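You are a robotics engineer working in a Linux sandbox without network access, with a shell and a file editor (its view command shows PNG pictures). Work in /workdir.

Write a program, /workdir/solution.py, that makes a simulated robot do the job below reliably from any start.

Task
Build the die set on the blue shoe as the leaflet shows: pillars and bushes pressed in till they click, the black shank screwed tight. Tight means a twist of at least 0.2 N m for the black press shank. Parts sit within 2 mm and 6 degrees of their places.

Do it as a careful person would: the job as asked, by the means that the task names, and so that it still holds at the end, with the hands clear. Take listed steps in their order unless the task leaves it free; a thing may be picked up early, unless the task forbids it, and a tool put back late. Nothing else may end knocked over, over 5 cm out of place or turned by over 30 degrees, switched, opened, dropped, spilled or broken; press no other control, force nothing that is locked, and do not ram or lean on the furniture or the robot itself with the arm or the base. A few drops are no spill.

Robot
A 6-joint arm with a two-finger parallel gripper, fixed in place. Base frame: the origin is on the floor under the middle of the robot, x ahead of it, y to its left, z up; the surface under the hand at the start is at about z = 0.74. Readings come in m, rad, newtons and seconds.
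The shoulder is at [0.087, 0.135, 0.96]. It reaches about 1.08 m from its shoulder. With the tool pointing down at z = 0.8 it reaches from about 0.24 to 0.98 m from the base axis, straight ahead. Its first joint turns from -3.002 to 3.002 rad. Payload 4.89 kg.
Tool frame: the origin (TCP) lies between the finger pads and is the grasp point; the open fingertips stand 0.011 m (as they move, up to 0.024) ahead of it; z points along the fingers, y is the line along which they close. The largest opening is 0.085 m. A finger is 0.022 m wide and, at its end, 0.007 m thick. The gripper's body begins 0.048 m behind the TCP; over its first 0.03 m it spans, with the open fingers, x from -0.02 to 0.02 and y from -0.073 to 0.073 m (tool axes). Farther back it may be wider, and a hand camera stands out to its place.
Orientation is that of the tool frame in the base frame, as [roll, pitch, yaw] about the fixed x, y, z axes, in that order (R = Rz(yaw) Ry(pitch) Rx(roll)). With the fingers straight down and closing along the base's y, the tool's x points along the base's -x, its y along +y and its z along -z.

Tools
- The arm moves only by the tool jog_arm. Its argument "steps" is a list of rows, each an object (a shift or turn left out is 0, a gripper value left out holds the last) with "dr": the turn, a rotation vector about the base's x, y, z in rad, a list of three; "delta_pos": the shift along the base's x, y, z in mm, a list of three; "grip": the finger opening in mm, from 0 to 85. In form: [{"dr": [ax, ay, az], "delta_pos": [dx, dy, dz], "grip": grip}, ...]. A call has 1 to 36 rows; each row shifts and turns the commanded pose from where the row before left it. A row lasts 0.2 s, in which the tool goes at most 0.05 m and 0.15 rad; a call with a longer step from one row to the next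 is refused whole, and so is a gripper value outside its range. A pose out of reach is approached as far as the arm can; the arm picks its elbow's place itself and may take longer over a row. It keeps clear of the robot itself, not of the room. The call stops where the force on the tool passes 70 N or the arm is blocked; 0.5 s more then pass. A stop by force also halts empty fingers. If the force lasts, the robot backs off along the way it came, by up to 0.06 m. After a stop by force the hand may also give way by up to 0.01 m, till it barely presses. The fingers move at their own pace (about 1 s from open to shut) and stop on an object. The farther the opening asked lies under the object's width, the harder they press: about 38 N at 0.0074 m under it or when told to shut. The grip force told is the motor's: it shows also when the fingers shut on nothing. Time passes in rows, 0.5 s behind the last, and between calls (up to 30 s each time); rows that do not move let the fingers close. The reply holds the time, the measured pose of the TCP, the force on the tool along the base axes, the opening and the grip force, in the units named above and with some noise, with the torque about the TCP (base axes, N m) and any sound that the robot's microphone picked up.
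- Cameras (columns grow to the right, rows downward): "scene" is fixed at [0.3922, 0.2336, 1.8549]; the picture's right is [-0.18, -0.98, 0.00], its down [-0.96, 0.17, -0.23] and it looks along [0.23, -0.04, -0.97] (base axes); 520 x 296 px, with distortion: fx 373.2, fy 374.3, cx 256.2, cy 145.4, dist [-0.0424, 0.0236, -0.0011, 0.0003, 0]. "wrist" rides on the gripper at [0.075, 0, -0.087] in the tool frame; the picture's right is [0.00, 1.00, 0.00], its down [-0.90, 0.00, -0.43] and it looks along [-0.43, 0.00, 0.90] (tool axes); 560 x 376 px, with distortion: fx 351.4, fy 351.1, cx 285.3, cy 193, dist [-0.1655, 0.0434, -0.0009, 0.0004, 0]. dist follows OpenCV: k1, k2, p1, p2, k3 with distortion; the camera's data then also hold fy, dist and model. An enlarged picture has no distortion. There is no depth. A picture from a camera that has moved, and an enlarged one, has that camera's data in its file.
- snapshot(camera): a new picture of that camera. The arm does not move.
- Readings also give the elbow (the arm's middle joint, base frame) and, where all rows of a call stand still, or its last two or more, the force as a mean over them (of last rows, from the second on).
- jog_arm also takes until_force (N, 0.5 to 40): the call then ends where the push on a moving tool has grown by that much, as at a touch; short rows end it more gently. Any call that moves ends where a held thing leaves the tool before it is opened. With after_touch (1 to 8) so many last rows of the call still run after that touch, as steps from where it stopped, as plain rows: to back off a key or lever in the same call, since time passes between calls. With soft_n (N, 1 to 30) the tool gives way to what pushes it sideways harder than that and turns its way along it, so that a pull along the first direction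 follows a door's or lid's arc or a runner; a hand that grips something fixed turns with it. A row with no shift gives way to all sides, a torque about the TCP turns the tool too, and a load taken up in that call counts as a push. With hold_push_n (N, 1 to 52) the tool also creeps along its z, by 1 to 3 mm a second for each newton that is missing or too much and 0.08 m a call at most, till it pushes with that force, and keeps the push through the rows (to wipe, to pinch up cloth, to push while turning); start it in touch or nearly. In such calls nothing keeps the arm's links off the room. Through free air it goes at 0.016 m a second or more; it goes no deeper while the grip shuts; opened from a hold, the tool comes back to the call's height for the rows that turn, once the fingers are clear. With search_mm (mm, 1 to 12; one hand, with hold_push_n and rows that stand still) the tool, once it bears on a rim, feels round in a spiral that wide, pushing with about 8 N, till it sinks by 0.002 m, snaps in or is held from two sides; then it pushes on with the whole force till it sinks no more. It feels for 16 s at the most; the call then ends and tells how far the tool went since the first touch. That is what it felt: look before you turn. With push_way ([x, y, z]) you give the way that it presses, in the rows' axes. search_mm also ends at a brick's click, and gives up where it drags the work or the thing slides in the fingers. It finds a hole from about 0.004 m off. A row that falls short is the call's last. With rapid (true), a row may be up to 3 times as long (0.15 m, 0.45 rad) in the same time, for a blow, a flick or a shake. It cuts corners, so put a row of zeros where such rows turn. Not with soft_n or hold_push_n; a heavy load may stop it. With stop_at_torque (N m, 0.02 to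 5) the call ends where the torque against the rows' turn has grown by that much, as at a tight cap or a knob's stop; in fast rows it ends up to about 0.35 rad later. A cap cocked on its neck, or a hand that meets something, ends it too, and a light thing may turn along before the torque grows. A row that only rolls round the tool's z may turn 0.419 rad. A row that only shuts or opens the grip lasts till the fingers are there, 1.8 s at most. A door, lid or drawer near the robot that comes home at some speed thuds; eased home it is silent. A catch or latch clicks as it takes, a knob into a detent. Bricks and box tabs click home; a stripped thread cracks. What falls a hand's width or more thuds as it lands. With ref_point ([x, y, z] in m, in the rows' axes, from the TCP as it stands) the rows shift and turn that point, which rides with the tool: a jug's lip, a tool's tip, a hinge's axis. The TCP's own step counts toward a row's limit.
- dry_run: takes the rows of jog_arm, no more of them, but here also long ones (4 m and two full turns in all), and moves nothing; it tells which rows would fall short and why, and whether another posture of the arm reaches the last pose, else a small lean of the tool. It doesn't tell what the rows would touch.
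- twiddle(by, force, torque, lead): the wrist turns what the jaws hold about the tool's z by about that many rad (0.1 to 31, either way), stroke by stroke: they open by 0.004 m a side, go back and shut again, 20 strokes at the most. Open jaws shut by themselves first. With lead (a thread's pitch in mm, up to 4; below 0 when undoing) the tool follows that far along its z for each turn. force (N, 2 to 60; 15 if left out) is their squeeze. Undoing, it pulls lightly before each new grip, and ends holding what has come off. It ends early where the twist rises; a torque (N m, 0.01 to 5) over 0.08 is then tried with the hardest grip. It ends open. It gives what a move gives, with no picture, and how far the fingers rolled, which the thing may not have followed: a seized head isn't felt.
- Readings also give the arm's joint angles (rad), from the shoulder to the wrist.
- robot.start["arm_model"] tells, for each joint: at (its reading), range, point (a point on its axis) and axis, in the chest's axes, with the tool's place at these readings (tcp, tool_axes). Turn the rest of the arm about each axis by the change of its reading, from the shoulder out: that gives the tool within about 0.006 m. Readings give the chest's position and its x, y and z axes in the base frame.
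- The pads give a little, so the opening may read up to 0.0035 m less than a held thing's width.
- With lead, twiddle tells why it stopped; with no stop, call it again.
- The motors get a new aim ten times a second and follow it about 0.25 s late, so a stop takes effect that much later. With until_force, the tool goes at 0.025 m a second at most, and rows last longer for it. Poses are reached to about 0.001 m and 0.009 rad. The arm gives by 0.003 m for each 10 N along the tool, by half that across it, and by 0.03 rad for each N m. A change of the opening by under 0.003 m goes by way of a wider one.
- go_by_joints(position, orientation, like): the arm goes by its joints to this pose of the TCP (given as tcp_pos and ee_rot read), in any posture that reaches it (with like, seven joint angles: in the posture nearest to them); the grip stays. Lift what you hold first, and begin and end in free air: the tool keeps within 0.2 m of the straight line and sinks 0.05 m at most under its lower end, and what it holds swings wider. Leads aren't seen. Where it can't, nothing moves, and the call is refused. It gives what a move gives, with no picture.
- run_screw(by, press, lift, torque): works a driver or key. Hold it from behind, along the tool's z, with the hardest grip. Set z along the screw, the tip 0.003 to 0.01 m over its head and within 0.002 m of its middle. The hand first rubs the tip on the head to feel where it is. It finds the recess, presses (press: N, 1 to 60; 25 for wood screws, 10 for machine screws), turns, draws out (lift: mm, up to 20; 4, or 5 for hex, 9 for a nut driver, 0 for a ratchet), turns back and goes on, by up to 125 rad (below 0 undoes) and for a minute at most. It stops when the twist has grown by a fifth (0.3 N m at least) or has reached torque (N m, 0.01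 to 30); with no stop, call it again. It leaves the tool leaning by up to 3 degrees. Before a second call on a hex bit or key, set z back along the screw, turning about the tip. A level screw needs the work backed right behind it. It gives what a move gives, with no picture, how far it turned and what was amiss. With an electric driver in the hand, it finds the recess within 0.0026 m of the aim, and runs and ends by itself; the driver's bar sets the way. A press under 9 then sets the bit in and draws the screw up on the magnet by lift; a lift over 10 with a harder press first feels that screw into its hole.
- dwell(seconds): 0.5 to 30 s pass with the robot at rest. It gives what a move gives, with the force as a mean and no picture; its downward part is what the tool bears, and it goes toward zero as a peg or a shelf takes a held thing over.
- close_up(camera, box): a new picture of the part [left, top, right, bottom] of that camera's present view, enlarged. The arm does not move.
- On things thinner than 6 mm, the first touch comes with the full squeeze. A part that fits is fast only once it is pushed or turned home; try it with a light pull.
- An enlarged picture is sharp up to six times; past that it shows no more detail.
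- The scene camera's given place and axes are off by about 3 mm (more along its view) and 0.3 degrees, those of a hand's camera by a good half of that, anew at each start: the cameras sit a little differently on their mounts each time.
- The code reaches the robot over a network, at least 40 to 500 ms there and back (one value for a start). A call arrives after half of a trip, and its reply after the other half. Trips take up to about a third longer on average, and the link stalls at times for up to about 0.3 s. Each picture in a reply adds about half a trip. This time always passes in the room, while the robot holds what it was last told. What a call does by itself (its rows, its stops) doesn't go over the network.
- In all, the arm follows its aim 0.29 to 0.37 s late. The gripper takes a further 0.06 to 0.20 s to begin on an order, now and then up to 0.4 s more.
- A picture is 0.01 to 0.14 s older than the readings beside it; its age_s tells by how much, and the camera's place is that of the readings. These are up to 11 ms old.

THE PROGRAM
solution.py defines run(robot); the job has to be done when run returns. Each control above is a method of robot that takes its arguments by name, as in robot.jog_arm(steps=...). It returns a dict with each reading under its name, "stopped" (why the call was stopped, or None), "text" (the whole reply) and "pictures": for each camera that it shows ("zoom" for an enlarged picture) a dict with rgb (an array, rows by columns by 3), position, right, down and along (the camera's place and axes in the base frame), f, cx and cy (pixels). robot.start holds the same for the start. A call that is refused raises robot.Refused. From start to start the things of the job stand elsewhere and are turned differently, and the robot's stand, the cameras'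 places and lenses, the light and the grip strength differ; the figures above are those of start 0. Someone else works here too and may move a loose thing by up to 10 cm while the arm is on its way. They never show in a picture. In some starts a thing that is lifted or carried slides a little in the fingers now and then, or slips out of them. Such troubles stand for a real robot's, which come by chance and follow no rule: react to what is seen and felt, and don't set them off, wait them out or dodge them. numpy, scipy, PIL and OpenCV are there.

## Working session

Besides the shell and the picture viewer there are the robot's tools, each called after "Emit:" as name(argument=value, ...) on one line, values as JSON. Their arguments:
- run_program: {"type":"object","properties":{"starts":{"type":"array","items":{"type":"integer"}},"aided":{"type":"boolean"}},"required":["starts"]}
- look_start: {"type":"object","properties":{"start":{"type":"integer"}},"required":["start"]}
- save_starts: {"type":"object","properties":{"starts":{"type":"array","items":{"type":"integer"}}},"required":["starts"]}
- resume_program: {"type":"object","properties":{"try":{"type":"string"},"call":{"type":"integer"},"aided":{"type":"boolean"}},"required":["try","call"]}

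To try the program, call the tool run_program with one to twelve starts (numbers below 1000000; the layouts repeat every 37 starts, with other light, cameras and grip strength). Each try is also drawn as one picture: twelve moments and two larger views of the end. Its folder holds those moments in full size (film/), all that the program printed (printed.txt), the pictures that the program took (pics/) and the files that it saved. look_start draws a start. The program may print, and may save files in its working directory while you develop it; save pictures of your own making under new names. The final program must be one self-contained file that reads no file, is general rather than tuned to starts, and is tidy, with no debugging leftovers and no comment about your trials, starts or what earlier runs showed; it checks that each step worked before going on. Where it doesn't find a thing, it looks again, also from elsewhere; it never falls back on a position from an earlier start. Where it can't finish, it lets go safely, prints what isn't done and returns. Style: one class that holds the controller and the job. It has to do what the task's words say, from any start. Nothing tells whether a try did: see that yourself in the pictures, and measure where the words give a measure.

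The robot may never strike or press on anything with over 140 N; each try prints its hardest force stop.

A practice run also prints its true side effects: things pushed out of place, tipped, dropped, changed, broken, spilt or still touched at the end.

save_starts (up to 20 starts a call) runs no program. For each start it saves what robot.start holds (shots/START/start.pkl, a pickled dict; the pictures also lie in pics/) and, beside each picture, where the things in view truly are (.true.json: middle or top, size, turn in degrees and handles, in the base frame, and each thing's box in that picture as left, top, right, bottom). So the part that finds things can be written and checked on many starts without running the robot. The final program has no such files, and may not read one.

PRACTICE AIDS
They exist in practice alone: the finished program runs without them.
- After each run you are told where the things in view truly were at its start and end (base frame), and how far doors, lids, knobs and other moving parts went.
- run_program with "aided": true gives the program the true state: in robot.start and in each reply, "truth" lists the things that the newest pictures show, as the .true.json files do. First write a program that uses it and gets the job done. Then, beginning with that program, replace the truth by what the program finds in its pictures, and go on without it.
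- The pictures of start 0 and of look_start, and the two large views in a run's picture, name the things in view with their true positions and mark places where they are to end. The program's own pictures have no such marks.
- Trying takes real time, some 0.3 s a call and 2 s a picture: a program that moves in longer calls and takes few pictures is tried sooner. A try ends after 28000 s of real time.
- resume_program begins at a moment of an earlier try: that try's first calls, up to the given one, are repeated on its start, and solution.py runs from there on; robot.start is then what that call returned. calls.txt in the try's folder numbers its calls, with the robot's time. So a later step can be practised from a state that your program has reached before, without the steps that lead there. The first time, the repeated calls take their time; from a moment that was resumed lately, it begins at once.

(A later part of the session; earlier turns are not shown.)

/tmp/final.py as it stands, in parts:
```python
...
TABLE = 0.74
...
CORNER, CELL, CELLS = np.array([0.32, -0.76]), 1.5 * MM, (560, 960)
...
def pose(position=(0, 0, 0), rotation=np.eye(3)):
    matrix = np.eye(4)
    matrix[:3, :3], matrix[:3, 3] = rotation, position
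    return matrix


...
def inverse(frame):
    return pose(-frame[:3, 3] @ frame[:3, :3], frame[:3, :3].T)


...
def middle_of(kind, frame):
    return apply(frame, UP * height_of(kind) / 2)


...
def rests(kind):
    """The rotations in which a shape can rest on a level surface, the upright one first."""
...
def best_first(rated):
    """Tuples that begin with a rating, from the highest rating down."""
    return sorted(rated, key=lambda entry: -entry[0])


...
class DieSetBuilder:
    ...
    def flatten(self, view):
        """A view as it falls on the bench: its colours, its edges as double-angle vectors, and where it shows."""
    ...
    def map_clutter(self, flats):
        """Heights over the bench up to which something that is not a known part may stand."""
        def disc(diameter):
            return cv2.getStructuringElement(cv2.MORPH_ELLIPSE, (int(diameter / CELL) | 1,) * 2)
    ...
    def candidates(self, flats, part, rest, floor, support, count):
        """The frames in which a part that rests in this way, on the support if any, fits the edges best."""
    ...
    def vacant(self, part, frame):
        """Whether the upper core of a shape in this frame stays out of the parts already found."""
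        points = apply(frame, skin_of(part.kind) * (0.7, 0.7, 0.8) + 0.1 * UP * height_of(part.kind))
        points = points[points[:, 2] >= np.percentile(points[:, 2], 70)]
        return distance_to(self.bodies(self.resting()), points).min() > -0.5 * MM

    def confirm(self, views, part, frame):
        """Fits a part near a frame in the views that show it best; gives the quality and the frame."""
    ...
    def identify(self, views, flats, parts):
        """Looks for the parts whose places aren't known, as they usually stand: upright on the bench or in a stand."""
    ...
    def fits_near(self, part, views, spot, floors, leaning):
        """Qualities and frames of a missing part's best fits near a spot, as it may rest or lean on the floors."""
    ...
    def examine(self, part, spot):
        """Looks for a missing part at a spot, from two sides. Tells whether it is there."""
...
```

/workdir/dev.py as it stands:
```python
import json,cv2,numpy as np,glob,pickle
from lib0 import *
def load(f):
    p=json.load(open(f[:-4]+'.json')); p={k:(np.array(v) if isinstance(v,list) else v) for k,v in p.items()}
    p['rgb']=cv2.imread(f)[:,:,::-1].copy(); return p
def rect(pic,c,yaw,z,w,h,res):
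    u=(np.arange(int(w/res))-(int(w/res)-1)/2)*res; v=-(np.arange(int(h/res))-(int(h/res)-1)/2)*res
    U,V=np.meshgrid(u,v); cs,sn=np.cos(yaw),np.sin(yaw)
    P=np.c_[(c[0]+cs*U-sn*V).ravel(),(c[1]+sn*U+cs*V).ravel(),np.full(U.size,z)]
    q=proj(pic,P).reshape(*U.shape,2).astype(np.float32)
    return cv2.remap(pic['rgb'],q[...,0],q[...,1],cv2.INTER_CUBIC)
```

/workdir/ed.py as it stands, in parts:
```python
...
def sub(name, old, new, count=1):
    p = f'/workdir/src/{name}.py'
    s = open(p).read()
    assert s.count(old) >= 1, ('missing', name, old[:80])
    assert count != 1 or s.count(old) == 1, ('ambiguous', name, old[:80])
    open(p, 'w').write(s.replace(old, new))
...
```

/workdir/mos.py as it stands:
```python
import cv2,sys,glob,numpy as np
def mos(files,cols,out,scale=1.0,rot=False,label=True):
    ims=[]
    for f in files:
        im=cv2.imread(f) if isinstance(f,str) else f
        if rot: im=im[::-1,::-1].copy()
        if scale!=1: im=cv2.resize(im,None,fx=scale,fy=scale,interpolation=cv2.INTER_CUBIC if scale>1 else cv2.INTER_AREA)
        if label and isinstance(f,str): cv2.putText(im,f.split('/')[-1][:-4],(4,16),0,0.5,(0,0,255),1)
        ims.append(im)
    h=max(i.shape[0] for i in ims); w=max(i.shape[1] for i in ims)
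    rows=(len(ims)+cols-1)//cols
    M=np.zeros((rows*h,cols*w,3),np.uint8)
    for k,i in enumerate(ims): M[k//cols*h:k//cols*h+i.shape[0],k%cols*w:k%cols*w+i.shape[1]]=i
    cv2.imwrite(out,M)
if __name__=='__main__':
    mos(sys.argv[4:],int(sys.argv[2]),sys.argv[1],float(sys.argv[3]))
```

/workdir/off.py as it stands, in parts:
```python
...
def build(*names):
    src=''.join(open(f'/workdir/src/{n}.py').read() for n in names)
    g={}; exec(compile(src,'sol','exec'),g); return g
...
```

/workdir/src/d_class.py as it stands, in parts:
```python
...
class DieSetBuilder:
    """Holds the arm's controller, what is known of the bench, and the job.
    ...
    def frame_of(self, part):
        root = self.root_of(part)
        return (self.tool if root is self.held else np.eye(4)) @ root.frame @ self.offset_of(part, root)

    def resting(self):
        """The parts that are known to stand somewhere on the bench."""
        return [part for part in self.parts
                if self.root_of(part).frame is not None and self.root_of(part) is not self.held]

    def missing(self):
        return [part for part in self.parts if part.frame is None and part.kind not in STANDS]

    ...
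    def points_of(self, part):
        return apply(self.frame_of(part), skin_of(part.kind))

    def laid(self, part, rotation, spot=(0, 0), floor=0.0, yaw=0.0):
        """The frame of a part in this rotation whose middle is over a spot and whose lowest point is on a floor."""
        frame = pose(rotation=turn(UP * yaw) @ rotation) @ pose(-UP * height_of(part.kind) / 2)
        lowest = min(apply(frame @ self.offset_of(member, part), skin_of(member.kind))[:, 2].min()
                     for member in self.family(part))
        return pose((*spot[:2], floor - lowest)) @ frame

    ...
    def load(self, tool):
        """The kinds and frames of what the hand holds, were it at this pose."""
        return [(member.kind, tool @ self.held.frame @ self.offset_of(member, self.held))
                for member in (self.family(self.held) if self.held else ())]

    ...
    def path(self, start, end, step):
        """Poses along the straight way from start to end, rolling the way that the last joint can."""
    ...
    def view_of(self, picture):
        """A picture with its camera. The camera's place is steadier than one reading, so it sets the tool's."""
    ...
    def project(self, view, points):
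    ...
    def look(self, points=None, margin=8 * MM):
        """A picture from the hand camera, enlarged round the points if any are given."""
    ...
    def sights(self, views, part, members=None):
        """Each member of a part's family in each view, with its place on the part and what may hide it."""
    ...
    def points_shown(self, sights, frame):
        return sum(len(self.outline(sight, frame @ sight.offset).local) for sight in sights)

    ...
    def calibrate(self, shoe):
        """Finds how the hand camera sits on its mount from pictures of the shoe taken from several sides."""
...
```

View /workdir/v/a.png

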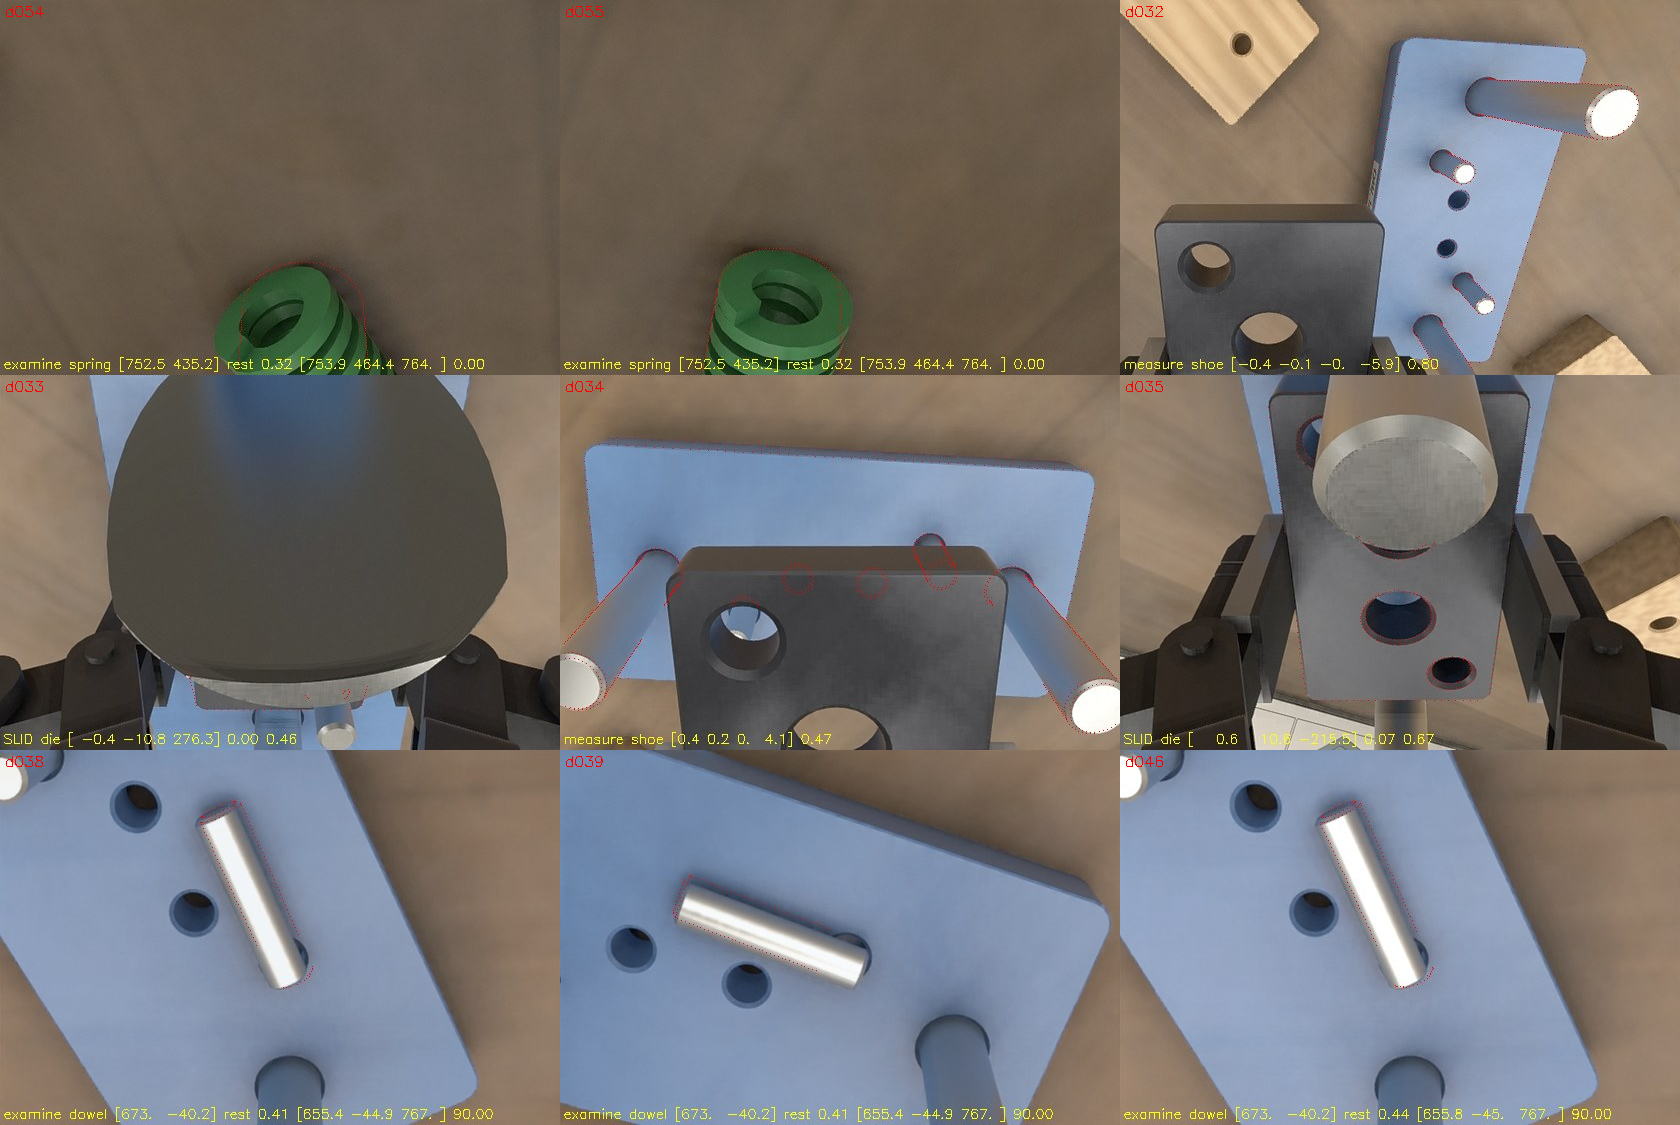

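```bash
cd /workdir; grep -h "examine spring" runs/*/log.txt | awk '{for(i=1;i<=NF;i++) if($i=="rest"||$i=="lean") {q=$(i+1); if (q>0.25) print}}' | cut -c1-110 | head -40; cat ed.py; cat off.py | head -60
```

```text
  96.8 c33 examine spring [ 765.6 -446.8] lean 0.27 [ 766.5 -452.1  761.3] 13.60 
 201.2 c67 examine spring [836.  533.1] rest 0.43 [835.7 533.3 764. ] 0.00 d009 d010
 201.2 c71 examine spring [836.  533.1] lean 0.57 [835.5 532.6 765.2] 1.08 d011 d012
 104.8 c28 examine spring [938.  481.1] rest 0.42 [938.8 480.5 764. ] 0.00 d007 d008
 104.8 c32 examine spring [938.  481.1] lean 0.54 [938.7 480.  765.5] 1.32 d009 d010
 192.1 c65 examine spring [906.9 441.5] rest 0.39 [906.4 443.6 764. ] 0.00 d007 d008
 192.1 c69 examine spring [906.9 441.5] lean 0.51 [905.9 442.  766.2] 0.52 d009 d010
 684.4 c133 examine spring [749.6 512.2] lean 0.30 [767.  537.6 766.8] 57.14 d055 d056
 765.0 c154 examine spring [772.9 562.1] rest 0.64 [772.7 564.7 764. ] 0.00 d057 d058
 877.6 c97 examine spring [719.8 379.7] rest 0.59 [715.6 380.7 764. ] 0.00 d059 d060
 297.3 c126 examine spring [835.1 533.9] rest 0.40 [835.8 533.9 764. ] 0.00 d019 d020
 297.3 c130 examine spring [835.1 533.9] lean 0.51 [835.4 532.5 766. ] 1.02 d021 d022
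 101.2 c29 examine spring [938.1 481.1] rest 0.39 [938.7 480.8 764. ] 0.00 d007 d008
 101.2 c33 examine spring [938.1 481.1] lean 0.52 [938.5 480.  765.4] 0.94 d009 d010
  96.1 c31 examine spring [905.8 442.5] rest 0.40 [906.3 443.2 764. ] 0.00 d007 d008
  96.1 c35 examine spring [905.8 442.5] lean 0.57 [906.  441.9 765.8] 0.55 d009 d010
1239.6 c324 examine spring [752.5 435.2] rest 0.32 [753.9 464.4 764. ] 0.00 d054 d055
"""usage: from ed import sub; sub('f_job', old, new)"""
def sub(name, old, new, count=1):
    p = f'/workdir/src/{name}.py'
    s = open(p).read()
    assert s.count(old) >= 1, ('missing', name, old[:80])
    assert count != 1 or s.count(old) == 1, ('ambiguous', name, old[:80])
    open(p, 'w').write(s.replace(old, new))
def method(name, meth, new):
    """replace a whole method/function"""
    import re
    p = f'/workdir/src/{name}.py'
    s = open(p).read()
    m = re.search(r'^( *)def %s\(' % meth, s, re.M)
    assert m, meth
    ind = m.group(1)
    rest = s[m.end():]
    n = re.search(r'\n\n+(?= {0,%d}(def |@|# ---|class ))' % len(ind), rest)
    end = m.end() + (n.start() if n else len(rest.rstrip('\n')))
    new = new.strip('\n')
    if not new:
        s = s[:m.start()] + s[end:].lstrip('\n')
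    else:
        s = s[:m.start()] + new + s[end:]
    open(p, 'w').write(s)
import json,glob,pickle,sys,time
from dev import load
from mos import mos
def build(*names):
    src=''.join(open(f'/workdir/src/{n}.py').read() for n in names)
    g={}; exec(compile(src,'sol','exec'),g); return g
class Fake:
    def __init__(s,i): s.start=pickle.load(open(f'/workdir/shots/{i%37}/start.pkl','rb'))
NAMES={'blue die shoe': 'shoe', 'steel dowel': 'dowel', 'black die plate': 'die', 'brass stripper plate': 'stripper', 'aluminium top shoe': 'top', 'round die insert': 'insert', 'green die spring': 'spring', 'headed punch': 'punch', 'guide pillar': 'pillar', 'bronze guide bush': 'bush','black press shank':'shank','short beech block':'block','drilled beech block':'rack'}
```

```bash
cd /workdir; cat mk; ls mk*; cat src/x_exp.py; sed -n 1,94p src/c_geom.py | grep -n "def \|spring"
```

```text
#!/bin/bash
cd /workdir; cat src/{a_head,b_models,c_geom,d_class,e_survey,f_job,y_debug,z_tail}.py > solution.py; python3 -m py_compile solution.py && python3 -m pyflakes solution.py 2>/dev/null; wc -l solution.py
mk
mkfinal

    def say(self, tag, reply=None):
        r = reply or self.reply
        extra = [l for l in r['text'].split('\n') if not l.startswith(('clock', 'tcp_pos', 'ee_rot', 'force', 'mean force', 'moment', 'opening', 'grip_force', 'joint', 'elbow', 'chest'))]
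        pos = self.frame_of(self.held)[:3, 3] if self.held else self.tool[:3, 3]
        self.note(tag, pos / MM, self.force, r['moment'], 'open %.1f' % (r['opening'] / MM), r['grip_force'], extra)

    def pick(self, part, yaw, width, tip):
        frame = self.frame_of(part)
        top = apply(frame, UP * height_of(part.kind))
        self.travel(self.viewpoint(top, 0.22, yaw, 0), grip=85 * MM)
        part.frame, m = self.measure(part, [self.look(self.envelope(part.kind, frame, 6 * MM))], 5 * MM)
        frame = part.frame
        if 'size' in SHAPES[part.kind]:
            yaw = yaw + wrap(yaw_of(frame) - yaw, np.pi)
        goal = pose(apply(frame, UP * (tip + fingertip(width))), tool_rotation(yaw))
        clear = height_of(part.kind) - tip + 12 * MM
        self.glide(self.raised(goal, max(clear, self.aim[2, 3] - goal[2, 3])), self.raised(goal, clear), grip=width + 14 * MM)
        self.glide(goal, step=0.01)
        self.settle(goal)
        self.say('down')
        self.set_grip(0)
        self.say('gripped')
        part.frame = np.linalg.inv(self.tool) @ frame
        part.frame[1, 3] = 0
        self.held = part
        self.glide(self.raised(self.aim, 0.04), step=0.012, rest=3)
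        self.say('lifted')
        self.in_hand(part)

    def in_hand(self, part):
        frame = self.frame_of(part)
        view = self.look(self.envelope(part.kind, frame, 3 * MM))
        sights = self.sights([view], part)
        def place(v, sight):
            return self.tool @ pose(v[:3], turn(v[3:])) @ part.frame @ sight.offset
        v, m = self.polish(sights, place, np.zeros(6), [MM, .3 * MM, MM, .003, .02, .003], (5, 3, 2, 1.5, 1))
        self.note('inhand', part.kind, v / MM, m, views=[view], sights=sights, frame=place(v, Record(offset=np.eye(4))))

    def seat(self, part, carrier, spot, entry, yaw, press, stop=0.0):
        def goal_for():
            slot = self.frame_of(carrier) @ pose(np.array(spot) * MM)
            own = pose((0, 0, 0), tool_rotation(yaw)) @ part.frame
            spin = wrap(yaw_of(own) - yaw_of(slot))
            if 'size' in SHAPES[part.kind]:
                spin = np.round(spin / np.pi) * np.pi
            return slot @ upright(0, 0, 0, spin) @ np.linalg.inv(part.frame), upright(*np.array(spot) * MM, spin)
        goal, _ = goal_for()
        self.travel(self.raised(goal, entry + 0.03))
        self.in_hand(part)
        carrier.frame, m = self.measure(carrier, [self.look(self.envelope(carrier.kind, carrier.frame, 4 * MM))], 3 * MM)
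        goal, local = goal_for()
        self.glide(self.raised(goal, entry + 3 * MM), step=0.012)
        self.settle(self.raised(goal, entry + 3 * MM), part.frame[:3, 3])
        self.note('goal', (goal @ part.frame)[:3, 3] / MM)
        self.say('above')
        self.glide(self.raised(self.aim, -entry - 3 * MM + stop - (0 if stop else 8 * MM)), step=0.004, until_force=8)
        self.say('lowered')
        for f in press:
            self.jog([{'delta_pos': [0, 0, 0]}] * 10, hold_push_n=f)
            self.say('pressed %d' % f)
        if press:
            self.glide(self.tool)
        self.set_grip(self.opening + 14 * MM)
        self.say('released')
        self.held = None
        part.carrier, part.frame = carrier, local
        self.glide(self.raised(self.aim, 0.02), self.raised(self.aim, 0.12), step=0.02, grip=None)
        top = apply(self.frame_of(part), UP * height_of(part.kind))
        self.travel(self.viewpoint(top, 0.24, yaw, 0.25), grip=85 * MM)
        view = self.look(self.envelope(part.kind, self.frame_of(part), 8 * MM))
        sights = self.sights([view], part, [part])
        frame = self.frame_of(part)
        def place(v, sight):
            return pose(UP * v[0]) @ frame
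        v, m = self.search(sights, place, [np.arange(-10, 10, .25) * MM], .3 * MM)
        self.note('height', part.kind, v / MM, m, views=[view], sights=sights, frame=place(v, None))

    def run(self):
        self.lens = self.view_of(self.robot.start['pictures']['wrist'])
        self.lens_in_tool = np.linalg.inv(self.tool) @ self.lens.frame
        self.note(self.arm, self.lens_in_tool * 1000)
        names = {'blue die shoe': 'shoe', 'steel dowel': 'dowel', 'black die plate': 'die', 'brass stripper plate': 'stripper', 'aluminium top shoe': 'top', 'round die insert': 'insert', 'green die spring': 'spring', 'headed punch': 'punch', 'guide pillar': 'pillar', 'bronze guide bush': 'bush'}
        P = {}
        for t in self.robot.start['truth']:
            part = Record(kind=names[t['name']], frame=upright(*t['centre'][:2], t['foot_top_z'][0], np.radians(t['yaw'])), carrier=None)
            self.parts.append(part); P.setdefault(part.kind, []).append(part)
        shank = Record(kind='shank', frame=upright(0.7652, 0.0883, TABLE), carrier=None); self.parts.append(shank)
        shoe, top = P['shoe'][0], P['top'][0]
        self.calibrate(shoe)
        a = yaw_of(shoe.frame); rack = np.radians(-66)
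        for part, spot in zip(P['pillar'], PILLAR_HOLES):
            self.pick(part, rack + np.pi, 16 * MM, 82 * MM)
            self.seat(part, shoe, (*spot, 4), 18 * MM, a + np.pi / 2, (15, 25, 35, 45))
        for part, spot in zip(P['dowel'], DOWEL_HOLES):
            self.pick(part, rack + np.pi, 10 * MM, 28 * MM)
            self.seat(part, shoe, (*spot, 10), 12 * MM, a + (np.pi if spot[0] > 0 else 0), (15,))
        self.pick(P['die'][0], yaw_of(P['die'][0].frame), 50 * MM, 3 * MM)
        self.seat(P['die'][0], shoe, (0, 0, 22), 32 * MM, a, ())
        for part, spot in zip(P['insert'], PUNCH_HOLES):
            self.pick(part, 0, 16 * MM, 7 * MM)
            self.seat(part, shoe, (*spot, 22), 14 * MM, a + (np.pi if spot[0] > 0 else 0), (), 8 * MM)
        self.pick(P['stripper'][0], yaw_of(P['stripper'][0].frame), 50 * MM, 3 * MM)
        self.seat(P['stripper'][0], shoe, (0, 0, 36), 18 * MM, a, ())
        for part, spot in zip(P['spring'], PILLAR_HOLES):
            self.pick(part, 0.5, 31 * MM, 30 * MM)
            self.seat(part, shoe, (*spot, 22), 94 * MM, a + np.pi / 2, ())
        for part, spot in zip(P['bush'], PILLAR_HOLES):
            self.pick(part, 0, 28 * MM, 18.5 * MM)
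            self.seat(part, top, (*spot, 1), 17 * MM, yaw_of(top.frame) - np.pi / 2, (15, 25, 35, 45))
        self.pick(top, yaw_of(top.frame) - np.pi, 50 * MM, 3 * MM)
        self.seat(top, shoe, (0, 0, 72), 44 * MM, a, ())
        for part, spot in zip(P['punch'], PUNCH_HOLES):
            self.pick(part, 0, 13 * MM, 42 * MM)
            self.seat(part, shoe, (*spot, 40), 50 * MM, a + np.pi / 2, (), 9 * MM)
        self.pick(shank, 0, 25 * MM, 28 * MM)
        goal = shoe.frame @ pose((0, 0, 90 * MM))
        goal = pose(goal[:3, 3] - tool_rotation(0) @ shank.frame[:3, 3], tool_rotation(0))
        self.travel(self.raised(goal, 0.02))
        self.glide(self.raised(goal, 3 * MM))
        self.settle(self.raised(goal, 3 * MM), shank.frame[:3, 3])
        self.say('above')
        self.glide(self.raised(self.aim, -15 * MM), step=0.003, until_force=6)
        self.say('lowered')
        self.robot.close_up(camera='wrist', box=[200, 150, 370, 330])
3:def cells_of(points):
8:def turn(vector):
12:def turn_of(matrix):
16:def unit(vectors):
20:def pose(position=(0, 0, 0), rotation=np.eye(3)):
26:def upright(x, y, z, yaw=0.0):
30:def inverse(frame):
34:def raised(frame, rise):
38:def backed(tool, distance):
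42:def angle_between(first, second):
46:def wrap(angle, period=2 * np.pi):
50:def yaw_of(frame):
54:def is_upright(frame):
58:def apply(frame, points):
63:def solids(kind):
73:def height_of(kind):
77:def radius_of(kind):
81:def reach_of(kind):
86:def overturned(kind, frame):
91:def middle_of(kind, frame):
```

```bash
cd /workdir; cat > /tmp/e1.py <<'EOF'
from ed import sub, method
sub('d_class', "self.parts = [Record(kind=kind, frame=None, carrier=None, last=None) for kind in kinds]",
    "self.parts = [Record(kind=kind, frame=None, carrier=None, last=None, examined=[]) for kind in kinds]")
sub('d_class', """        self.fixtures = None
        self.front = 0.6
""", """        self.blobs = self.fixtures = None
        self.front, self.wall = 0.6, 0.48
""")
sub('d_class', """        part.last = middle_of(part.kind, self.frame_of(part))
""", """        part.last, part.examined = middle_of(part.kind, self.frame_of(part)), []
""")
sub('e_survey', """        heights = cv2.morphologyEx(heights, cv2.MORPH_OPEN, disc(0.011))
        # A plain wall shows no edges, so one is assumed a little to the left of everything that was found.
        wall = max([0.42] + [self.frame_of(part)[1, 3] for part in self.resting()]) + 0.06
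        heights[:, int((wall - CORNER[1]) / CELL):] = 1.0
        self.clutter = cv2.dilate(heights, disc(0.016))
""", """        self.clutter = cv2.dilate(cv2.morphologyEx(heights, cv2.MORPH_OPEN, disc(0.011)), disc(0.016))
        self.blobs = (self.clutter > 0).astype(np.uint8)
        # A plain wall shows no edges, so one is assumed a little to the left of everything that was ever found.
        self.wall = max([self.wall] + [self.frame_of(part)[1, 3] + 0.052 for part in self.resting()])
        self.clutter[:, int((self.wall - CORNER[1]) / CELL):] = 1.0
""")
sub('d_class', "self.front, self.wall = 0.6, 0.48", "self.front, self.wall = 0.6, 0.47")
sub('e_survey', """        fresh = (self.clutter > 0) & (True if self.fixtures is None else ~self.fixtures)
        _, _, stats, centres = cv2.connectedComponentsWithStats(fresh.astype(np.uint8))
""", """        fresh = self.blobs if self.fixtures is None else self.blobs * ~self.fixtures
        _, _, stats, centres = cv2.connectedComponentsWithStats(fresh)
""")
sub('e_survey', "self.fixtures = cv2.dilate(self.clutter, np.ones((9, 9))) > 0", "self.fixtures = cv2.dilate(self.blobs, np.ones((9, 9))) > 0")
sub('e_survey', """            found = [(rank - np.linalg.norm(spot - part.last[:2]), spot) for rank, spot in found]
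""", """            found = [(rank - min(np.linalg.norm(spot - part.last[:2]), 0.15), spot) for rank, spot in found]
        found = [(rank - sum(shortfall for other, shortfall in part.examined if np.linalg.norm(spot - other) < 0.015),
                  spot) for rank, spot in found]
""")
sub('e_survey', """        in any rest on the bench or on a plate, and the surroundings of where it went missing.\"\"\"""",
 """        in any rest on the bench or on a plate, and the surroundings of where it went missing. A spot that was
        examined in vain drops back by as much as the best match there fell short.\"\"\"""")
sub('e_survey', """    def examine(self, part, spot):
        \"\"\"Looks for a missing part at a spot, from two sides. Tells whether it is there.\"\"\"""",
"""    def examine(self, part, spot, least=0.42):
        \"\"\"Looks for a missing part at a spot, from two sides. Tells whether it matches there with the least quality.\"\"\"""")
sub('e_survey', """        fits = [(0.42, None)] + self.fits_near(part, views, spot, floors, leaning=False)
        if best_first(fits)[0][0] <= 0.5:
            fits += self.fits_near(part, views, spot, floors, leaning=True)
        part.frame = best_first(fits)[0][1]
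        return part.frame is not None
""", """        fits = [(0.0, None)] + self.fits_near(part, views, spot, floors, leaning=False)
        if best_first(fits)[0][0] <= 0.5:
            fits += self.fits_near(part, views, spot, floors, leaning=True)
        quality, frame = best_first(fits)[0]
        part.examined.append((spot[:2], max(least - quality, 0.0)))
        part.frame = frame if quality > least else None
        return part.frame is not None
""")
sub('e_survey', "if self.examine(part, spot):", "if self.examine(part, spot, 0.42 - 0.03 * rounds):")
sub('e_survey', "The more rounds have failed, the more leads it follows.", "The more rounds have failed, the more leads it follows and the less it asks of a match.")
sub('e_survey', "def identify(self, views, flats, parts):", "def identify(self, views, flats, parts, least=0.5):")
sub('e_survey', "if part is not None and quality > 0.5 and self.vacant(part, frame):", "if part is not None and quality > least and self.vacant(part, frame):")
sub('e_survey', "if part and quality > 0.5 else", "if part and quality > least else")
sub('e_survey', """            self.identify(views, flats, [shoe])
            self.map_clutter(flats)
            if shoe.frame is not None:
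                self.calibrate(shoe)
            if not self.calibrated:
                shoe.frame = None
                return
""", """            # The views disagree till the camera is calibrated, so that step is left to judge the match.
            self.identify(views, flats, [shoe], least=0.2)
            self.map_clutter(flats)
            if shoe.frame is None or not self.calibrate(shoe):
                return
""")
sub('d_class', """        \"\"\"Finds how the hand camera sits on its mount from pictures of the shoe taken from several sides.\"\"\"""",
"""        \"\"\"Finds how the hand camera sits on its mount from pictures of the shoe taken from several sides.
        Tells whether that worked; if not, what was taken for the shoe is doubted.\"\"\"""")
sub('d_class', """len(views), views=views, sights=sights, frame=shoe.frame)  #D
""", """len(views), views=views, sights=sights, frame=shoe.frame)  #D
        if not self.calibrated:
            self.doubted.append((shoe.kind, shoe.frame[:3, 3]))
            shoe.frame = None
        return self.calibrated
""")
sub('f_job', """        view = self.look(self.points_of(part))
        unmoved =""", """        view = self.look(self.points_of(part))
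        if self.points_shown(self.sights([view], part), self.frame_of(part)) < 30:
            return
        unmoved =""")
EOF
PYTHONPATH=. python3 /tmp/e1.py && ./mk; cat dev.py | head -30; grep -n "calibrated" runs/*/log.txt | awk -F'] ' '{print $2}' | cut -c1-4 | sort | uniq -c | head -30; grep calibrated runs/042_start91/log.txt;  grep -h "found shoe" runs/*/log.txt | awk '{print $NF}' | sort | uniq -c | tr '\n' ' '; sed -n 1,30p t10.py
```

```text
1911 solution.py
import json,cv2,numpy as np,glob,pickle
from lib0 import *
def load(f):
    p=json.load(open(f[:-4]+'.json')); p={k:(np.array(v) if isinstance(v,list) else v) for k,v in p.items()}
    p['rgb']=cv2.imread(f)[:,:,::-1].copy(); return p
def rect(pic,c,yaw,z,w,h,res):
    u=(np.arange(int(w/res))-(int(w/res)-1)/2)*res; v=-(np.arange(int(h/res))-(int(h/res)-1)/2)*res
    U,V=np.meshgrid(u,v); cs,sn=np.cos(yaw),np.sin(yaw)
    P=np.c_[(c[0]+cs*U-sn*V).ravel(),(c[1]+sn*U+cs*V).ravel(),np.full(U.size,z)]
    q=proj(pic,P).reshape(*U.shape,2).astype(np.float32)
    return cv2.remap(pic['rgb'],q[...,0],q[...,1],cv2.INTER_CUBIC)
      1 0.65
      1 0.68
      1 0.69
      2 0.70
      1 0.71
      3 0.72
      2 0.73
      9 0.74
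     10 0.75
      7 0.76
     13 0.77
      9 0.78
      3 0.79
      1 0.85
  67.2 c8 calibrated [ 1.5  1.6  0.   1.6  2.1  1.3  1.1  0.9 -2.4 -2.7] 0.76 [733.   40.7 740. ] 97.63 6 d001 d002 d003 d004 d005 d006
      1 0.53       2 0.55       8 0.56       1 0.58       5 0.59       3 0.60       1 0.62       3 0.63       5 0.64       1 0.65       6 0.66       5 0.67       1 0.68       1 0.69       2 0.70       2 0.71       4 0.72       3 0.73       2 0.74       3 0.75       1 0.76       1 0.77       1 0.80 from t9 import *
b,truth=setup(3)
views=b.tour(); flats=[b.flatten(v) for v in views]
loose=b.parts
b.identify(views, flats, [p for p in loose if p.kind in PLATES])
rack=[p for p in b.parts if p.kind=='rack'][0]
pil=[p for p in b.parts if p.kind=='pillar'][0]
for f in b.candidates(flats,pil,np.eye(3),0.01,rack,8):
    q,fr=b.confirm(views,pil,f); print(f[:3,3].round(4),q,fr[:3,3].round(4))
q,fr=b.confirm(views,pil,upright(0.912,0.2205,0.75)); print(q,fr[:3,3])
for v in views: print(b.camera(v)[:3,3].round(2), b.project(v,np.array([[0.912,0.2205,0.862],[0.912,0.2205,0.77]])).round().tolist())
rest=laid('pillar',np.eye(3)); pts,tan=b.plan_view(pil,rest); print(len(pts),np.unique(pts[:,2].round(4)),np.hypot(pts[:,0],pts[:,1]).round(4)[:40])
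tot=b.stack(flats,0.122)
c=cells_of(np.array([0.912,0.22,0]))
f=tot[...,:2]/(tot[...,2:]+0.7)
im=np.linalg.norm(f,axis=2)[c[0]-60:c[0]+60,c[1]-80:c[1]+80]
print(tot[c])
cv2.imwrite('a.png',cv2.resize((np.clip(im,0,1)*255).astype(np.uint8),None,fx=5,fy=5,interpolation=0))
```

```bash
cd /workdir; cat t9.py | head -40; ls shots | head -50 | tr '\n' ' '; ls runs/042_start91/pics | grep png | tail -n +95 | tr '\n' ' ' | cut -c1-1500; grep -n " 123[0-9]\.\| 122[0-9]\." runs/042_start91/calls.txt | cut -c1-120
```

```text
# offline: identify on recorded surveys, then plan grasps
from off import *
import os,numpy as np
globals().update(build('a_head','b_models','c_geom','d_class','e_survey','f_job','y_debug'))
def setup(i):
    d=f'/workdir/runs/007_start{i}/'; D=json.load(open(d+'data.json'))
    os.chdir('/workdir'); b=DieSetBuilder(Fake(i)); b.opening=0.085
    b.mount_error=np.load(f'v/mount{i}.npy') if os.path.exists(f'v/mount{i}.npy') else np.zeros(6)
    views=[]
    for f,T in zip(sorted(glob.glob(d+'pics/*wrist.png'))[1:15],D['tools'][:14]):
        b.tool=np.array(T); views.append(b.view_of(load(f)))
    b.tour=lambda:views; b.calibrated=True; b.surveys=i
    os.chdir('/workdir/v')
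    return b,D['truth']
if __name__=='__main__':
  for i in map(int,sys.argv[1:]):
    b,truth=setup(i); t0=time.time(); b.note('=====',i); b.examine=lambda *a:False; b.survey(0); print(i,'survey %.0f s'%(time.time()-t0),'missing',[p.kind for p in b.parts if p.frame is None])
    for p in b.resting():
        c=apply(p.frame,UP*height_of(p.kind)/2)
        e=min([np.linalg.norm(c-t['centre']) for t in truth if NAMES.get(t['name'])==p.kind]+[1])
        if e>0.003: print('  off',p.kind,c.round(3),'%.3f'%e)
    b.aim=b.home; out=[]
    for p in b.resting():
        if p.kind in STEPS:
            t0=time.time(); g=b.plan_grasp(p,lambda f:0)
            if g is None or abs(g.hold[2])>0.05 or time.time()-t0>1: out.append(f"{p.kind} {None if g is None else round(g.hold[2],1)} {time.time()-t0:.1f}s")
    print('  ',out)
0 1 10 11 12 13 14 15 16 17 18 19 2 3 4 5 6 7 8 9 314_wrist.png 316_wrist.png 319_wrist.png 321_wrist.png 323_wrist.png 325_wrist.png 327_wrist.png 329_wrist.png 331_zoom.png 335_zoom.png 340_zoom.png 342_zoom.png 344_zoom.png 346_zoom.png 347_wrist.png 358_zoom.png 369_zoom.png 372_zoom.png 375_zoom.png 380_zoom.png 382_zoom.png 384_zoom.png 386_zoom.png 387_zoom.png 394_zoom.png 399_zoom.png 401_zoom.png 404_zoom.png 409_zoom.png 411_zoom.png 413_zoom.png 416_zoom.png 417_zoom.png 422_zoom.png 427_zoom.png 429_zoom.png 433_zoom.png 440_zoom.png 442_zoom.png 445_zoom.png 447_zoom.png 449_wrist.png 451_wrist.png 454_wrist.png 456_wrist.png 458_wrist.png 460_wrist.png 462_wrist.png 464_wrist.png 466_wrist.png 468_wrist.png 470_wrist.png 472_wrist.png 474_wrist.png 476_wrist.png 478_wrist.png 481_wrist.png 483_wrist.png 485_wrist.png 487_zoom.png 489_zoom.png 491_zoom.png 493_zoom.png 496_zoom.png 498_zoom.png 500_wrist.png 502_wrist.png 504_wrist.png 506_wrist.png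 508_wrist.png 510_wrist.png 512_wrist.png 514_wrist.png 516_wrist.png 518_wrist.png 521_wrist.png 523_wrist.png 525_wrist.png 527_wrist.png 529_wrist.png 531_zoom.png 533_zoom.png 535_zoom.png 537_zoom.png 540_zoom.png 542_zoom.png 544_zoom.png 546_zoom.png 548_zoom.png 550_zoom.png 552_zoom.png 554_zoom.png 557_wrist.png 559_wrist.png 561_wrist.png 563_wrist.png 565_wrist.png 567_wrist.png 569_wrist.png 571_wrist.png 573_wrist.png 575_wrist.png 577_wrist.png 579_wrist.png 581_wrist.png 583_wrist.png 585_wrist.png 587_wrist.png 589_wrist.png 591_wrist.png 594_zoom.p
741:741 1222.8 s jog_arm
742:742 1222.9 s close_up
743:743 1225.1 s jog_arm
744:744 1225.2 s close_up
745:745 1237.2 s jog_arm
746:746 1237.3 s close_up
747:747 1239.6 s jog_arm
748:748 1239.7 s close_up
```

```bash
cd /workdir; cat > t11.py <<'EOF'
from off import *
import os,numpy as np,cv2
globals().update(build('a_head','b_models','c_geom','d_class','e_survey','f_job','y_debug'))
d='/workdir/runs/042_start91/pics/'
class F:
    start=pickle.load(open('/workdir/shots/17/start.pkl','rb'))
b=DieSetBuilder(F); b.opening=0.0; b.calibrated=True
b.mount_error=np.array([2.1,1.3,1.1,0.9,-2.4,-2.7])*1e-3
def view(f):
    p=load(f); axes=np.c_[p['right'],p['down'],p['along']]
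    b.tool=pose(p['position'],axes)@inverse(b.mounting)
    return b.view_of(p)
def tour(a,z): return [view(f) for f in sorted(glob.glob(d+'*_wrist.png')) if a<=int(os.path.basename(f)[:3])<=z]
os.chdir('/workdir/v')
sp=[p for p in b.parts if p.kind=='spring'][0]
if __name__=='__main__':
  ims=[]
  for a,z in ((449,485),(500,529)):
    views=tour(a,z); flats=[b.flatten(v) for v in views]
    for v in views:
        u=b.project(v,np.array([0.752,0.473,0.756]))
        if (u>20).all() and (u<v.size-20).all():
            x,y=u.astype(int); im=cv2.copyMakeBorder(v.rgb,60,60,60,60,0)[y:y+120,x:x+120]; ims.append(cv2.resize(im[:,:,::-1],None,fx=3,fy=3,interpolation=cv2.INTER_CUBIC))
    for rest in rests('spring'):
        for f in b.candidates(flats,sp,rest,0.0,None,40):
            if np.linalg.norm(f[:2,3]-(0.752,0.473))<0.05:
                q,fr=b.confirm(views,sp,f); print(rest[2,2].round(2),middle_of('spring',fr).round(4),round(q,2))
    for yaw in np.arange(0,np.pi,0.2):
        q,fr=b.confirm(views,sp,b.laid(sp,rests('spring')[1],(0.752,0.473),TABLE,yaw)); print('%.1f:%.2f'%(yaw,q),end=' ')
    print()
  cv2.imwrite('a.png',np.hstack(ims[:5]))
  views=[view(d+f) for f in ('746_zoom.png','748_zoom.png')]
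  print(best_first(b.fits_near(sp,views,np.array([0.752,0.473]),{0.0},False))[:2])
EOF
python3 t11.py
```

```text
0.0 [0.7516 0.4689 0.7559] 0.4
0.0:0.19 0.2:0.18 0.4:0.25 0.6:0.25 0.8:0.18 1.0:0.22 1.2:0.31 1.4:0.33 1.6:0.36 1.8:0.52 2.0:0.51 2.2:0.26 2.4:0.30 2.6:0.23 2.8:0.17 3.0:0.18 
1.0 [0.7527 0.4351 0.764 ] 0.19
1.0 [0.758  0.4325 0.764 ] 0.17
0.0 [0.7511 0.4723 0.7559] 0.5
0.0:0.26 0.2:0.28 0.4:0.32 0.6:0.30 0.8:0.26 1.0:0.24 1.2:0.30 1.4:0.37 1.6:0.39 1.8:0.53 2.0:0.50 2.2:0.32 2.4:0.37 2.6:0.27 2.8:0.27 3.0:0.30 Traceback (most recent call last):
  File "/workdir/t11.py", line 32, in <module>
    views=[view(d+f) for f in ('746_zoom.png','748_zoom.png')]
           ~~~~^^^^^
  File "/workdir/t11.py", line 10, in view
    p=load(f); axes=np.c_[p['right'],p['down'],p['along']]
  File "/workdir/dev.py", line 4, in load
    p=json.load(open(f[:-4]+'.json')); p={k:(np.array(v) if isinstance(v,list) else v) for k,v in p.items()}
                ~~~~^^^^^^^^^^^^^^^^
FileNotFoundError: [Errno 2] No such file or directory: '/workdir/runs/042_start91/pics/746_zoom.json'
```

View /workdir/v/a.png

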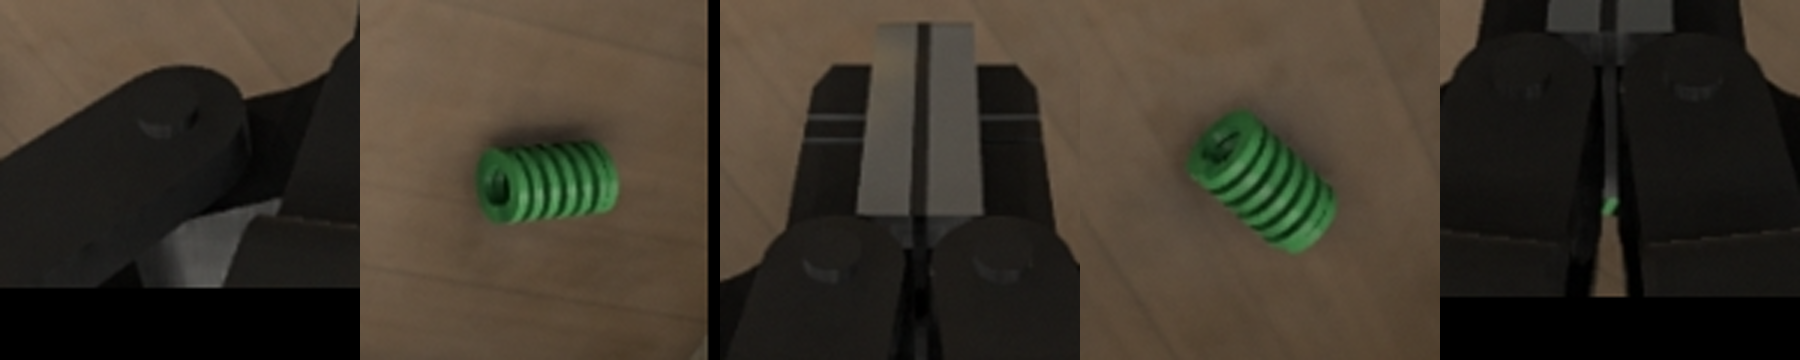

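```bash
cd /workdir; cat > /tmp/e2.py <<'EOF'
from ed import sub
sub('e_survey', "floor, plate, 1 if plate else 4):", "floor, plate, 1 if plate else 8):")
EOF
PYTHONPATH=. python3 /tmp/e2.py && ./mk && ./mkfinal /tmp/final.py; ./mk; cp solution.py old/sol_043.py
```

```text
1911 solution.py
1838 /tmp/final.py
unused def __init__
attrs never read set()
undefined set()
self attrs undefined set()
1911 solution.py
```

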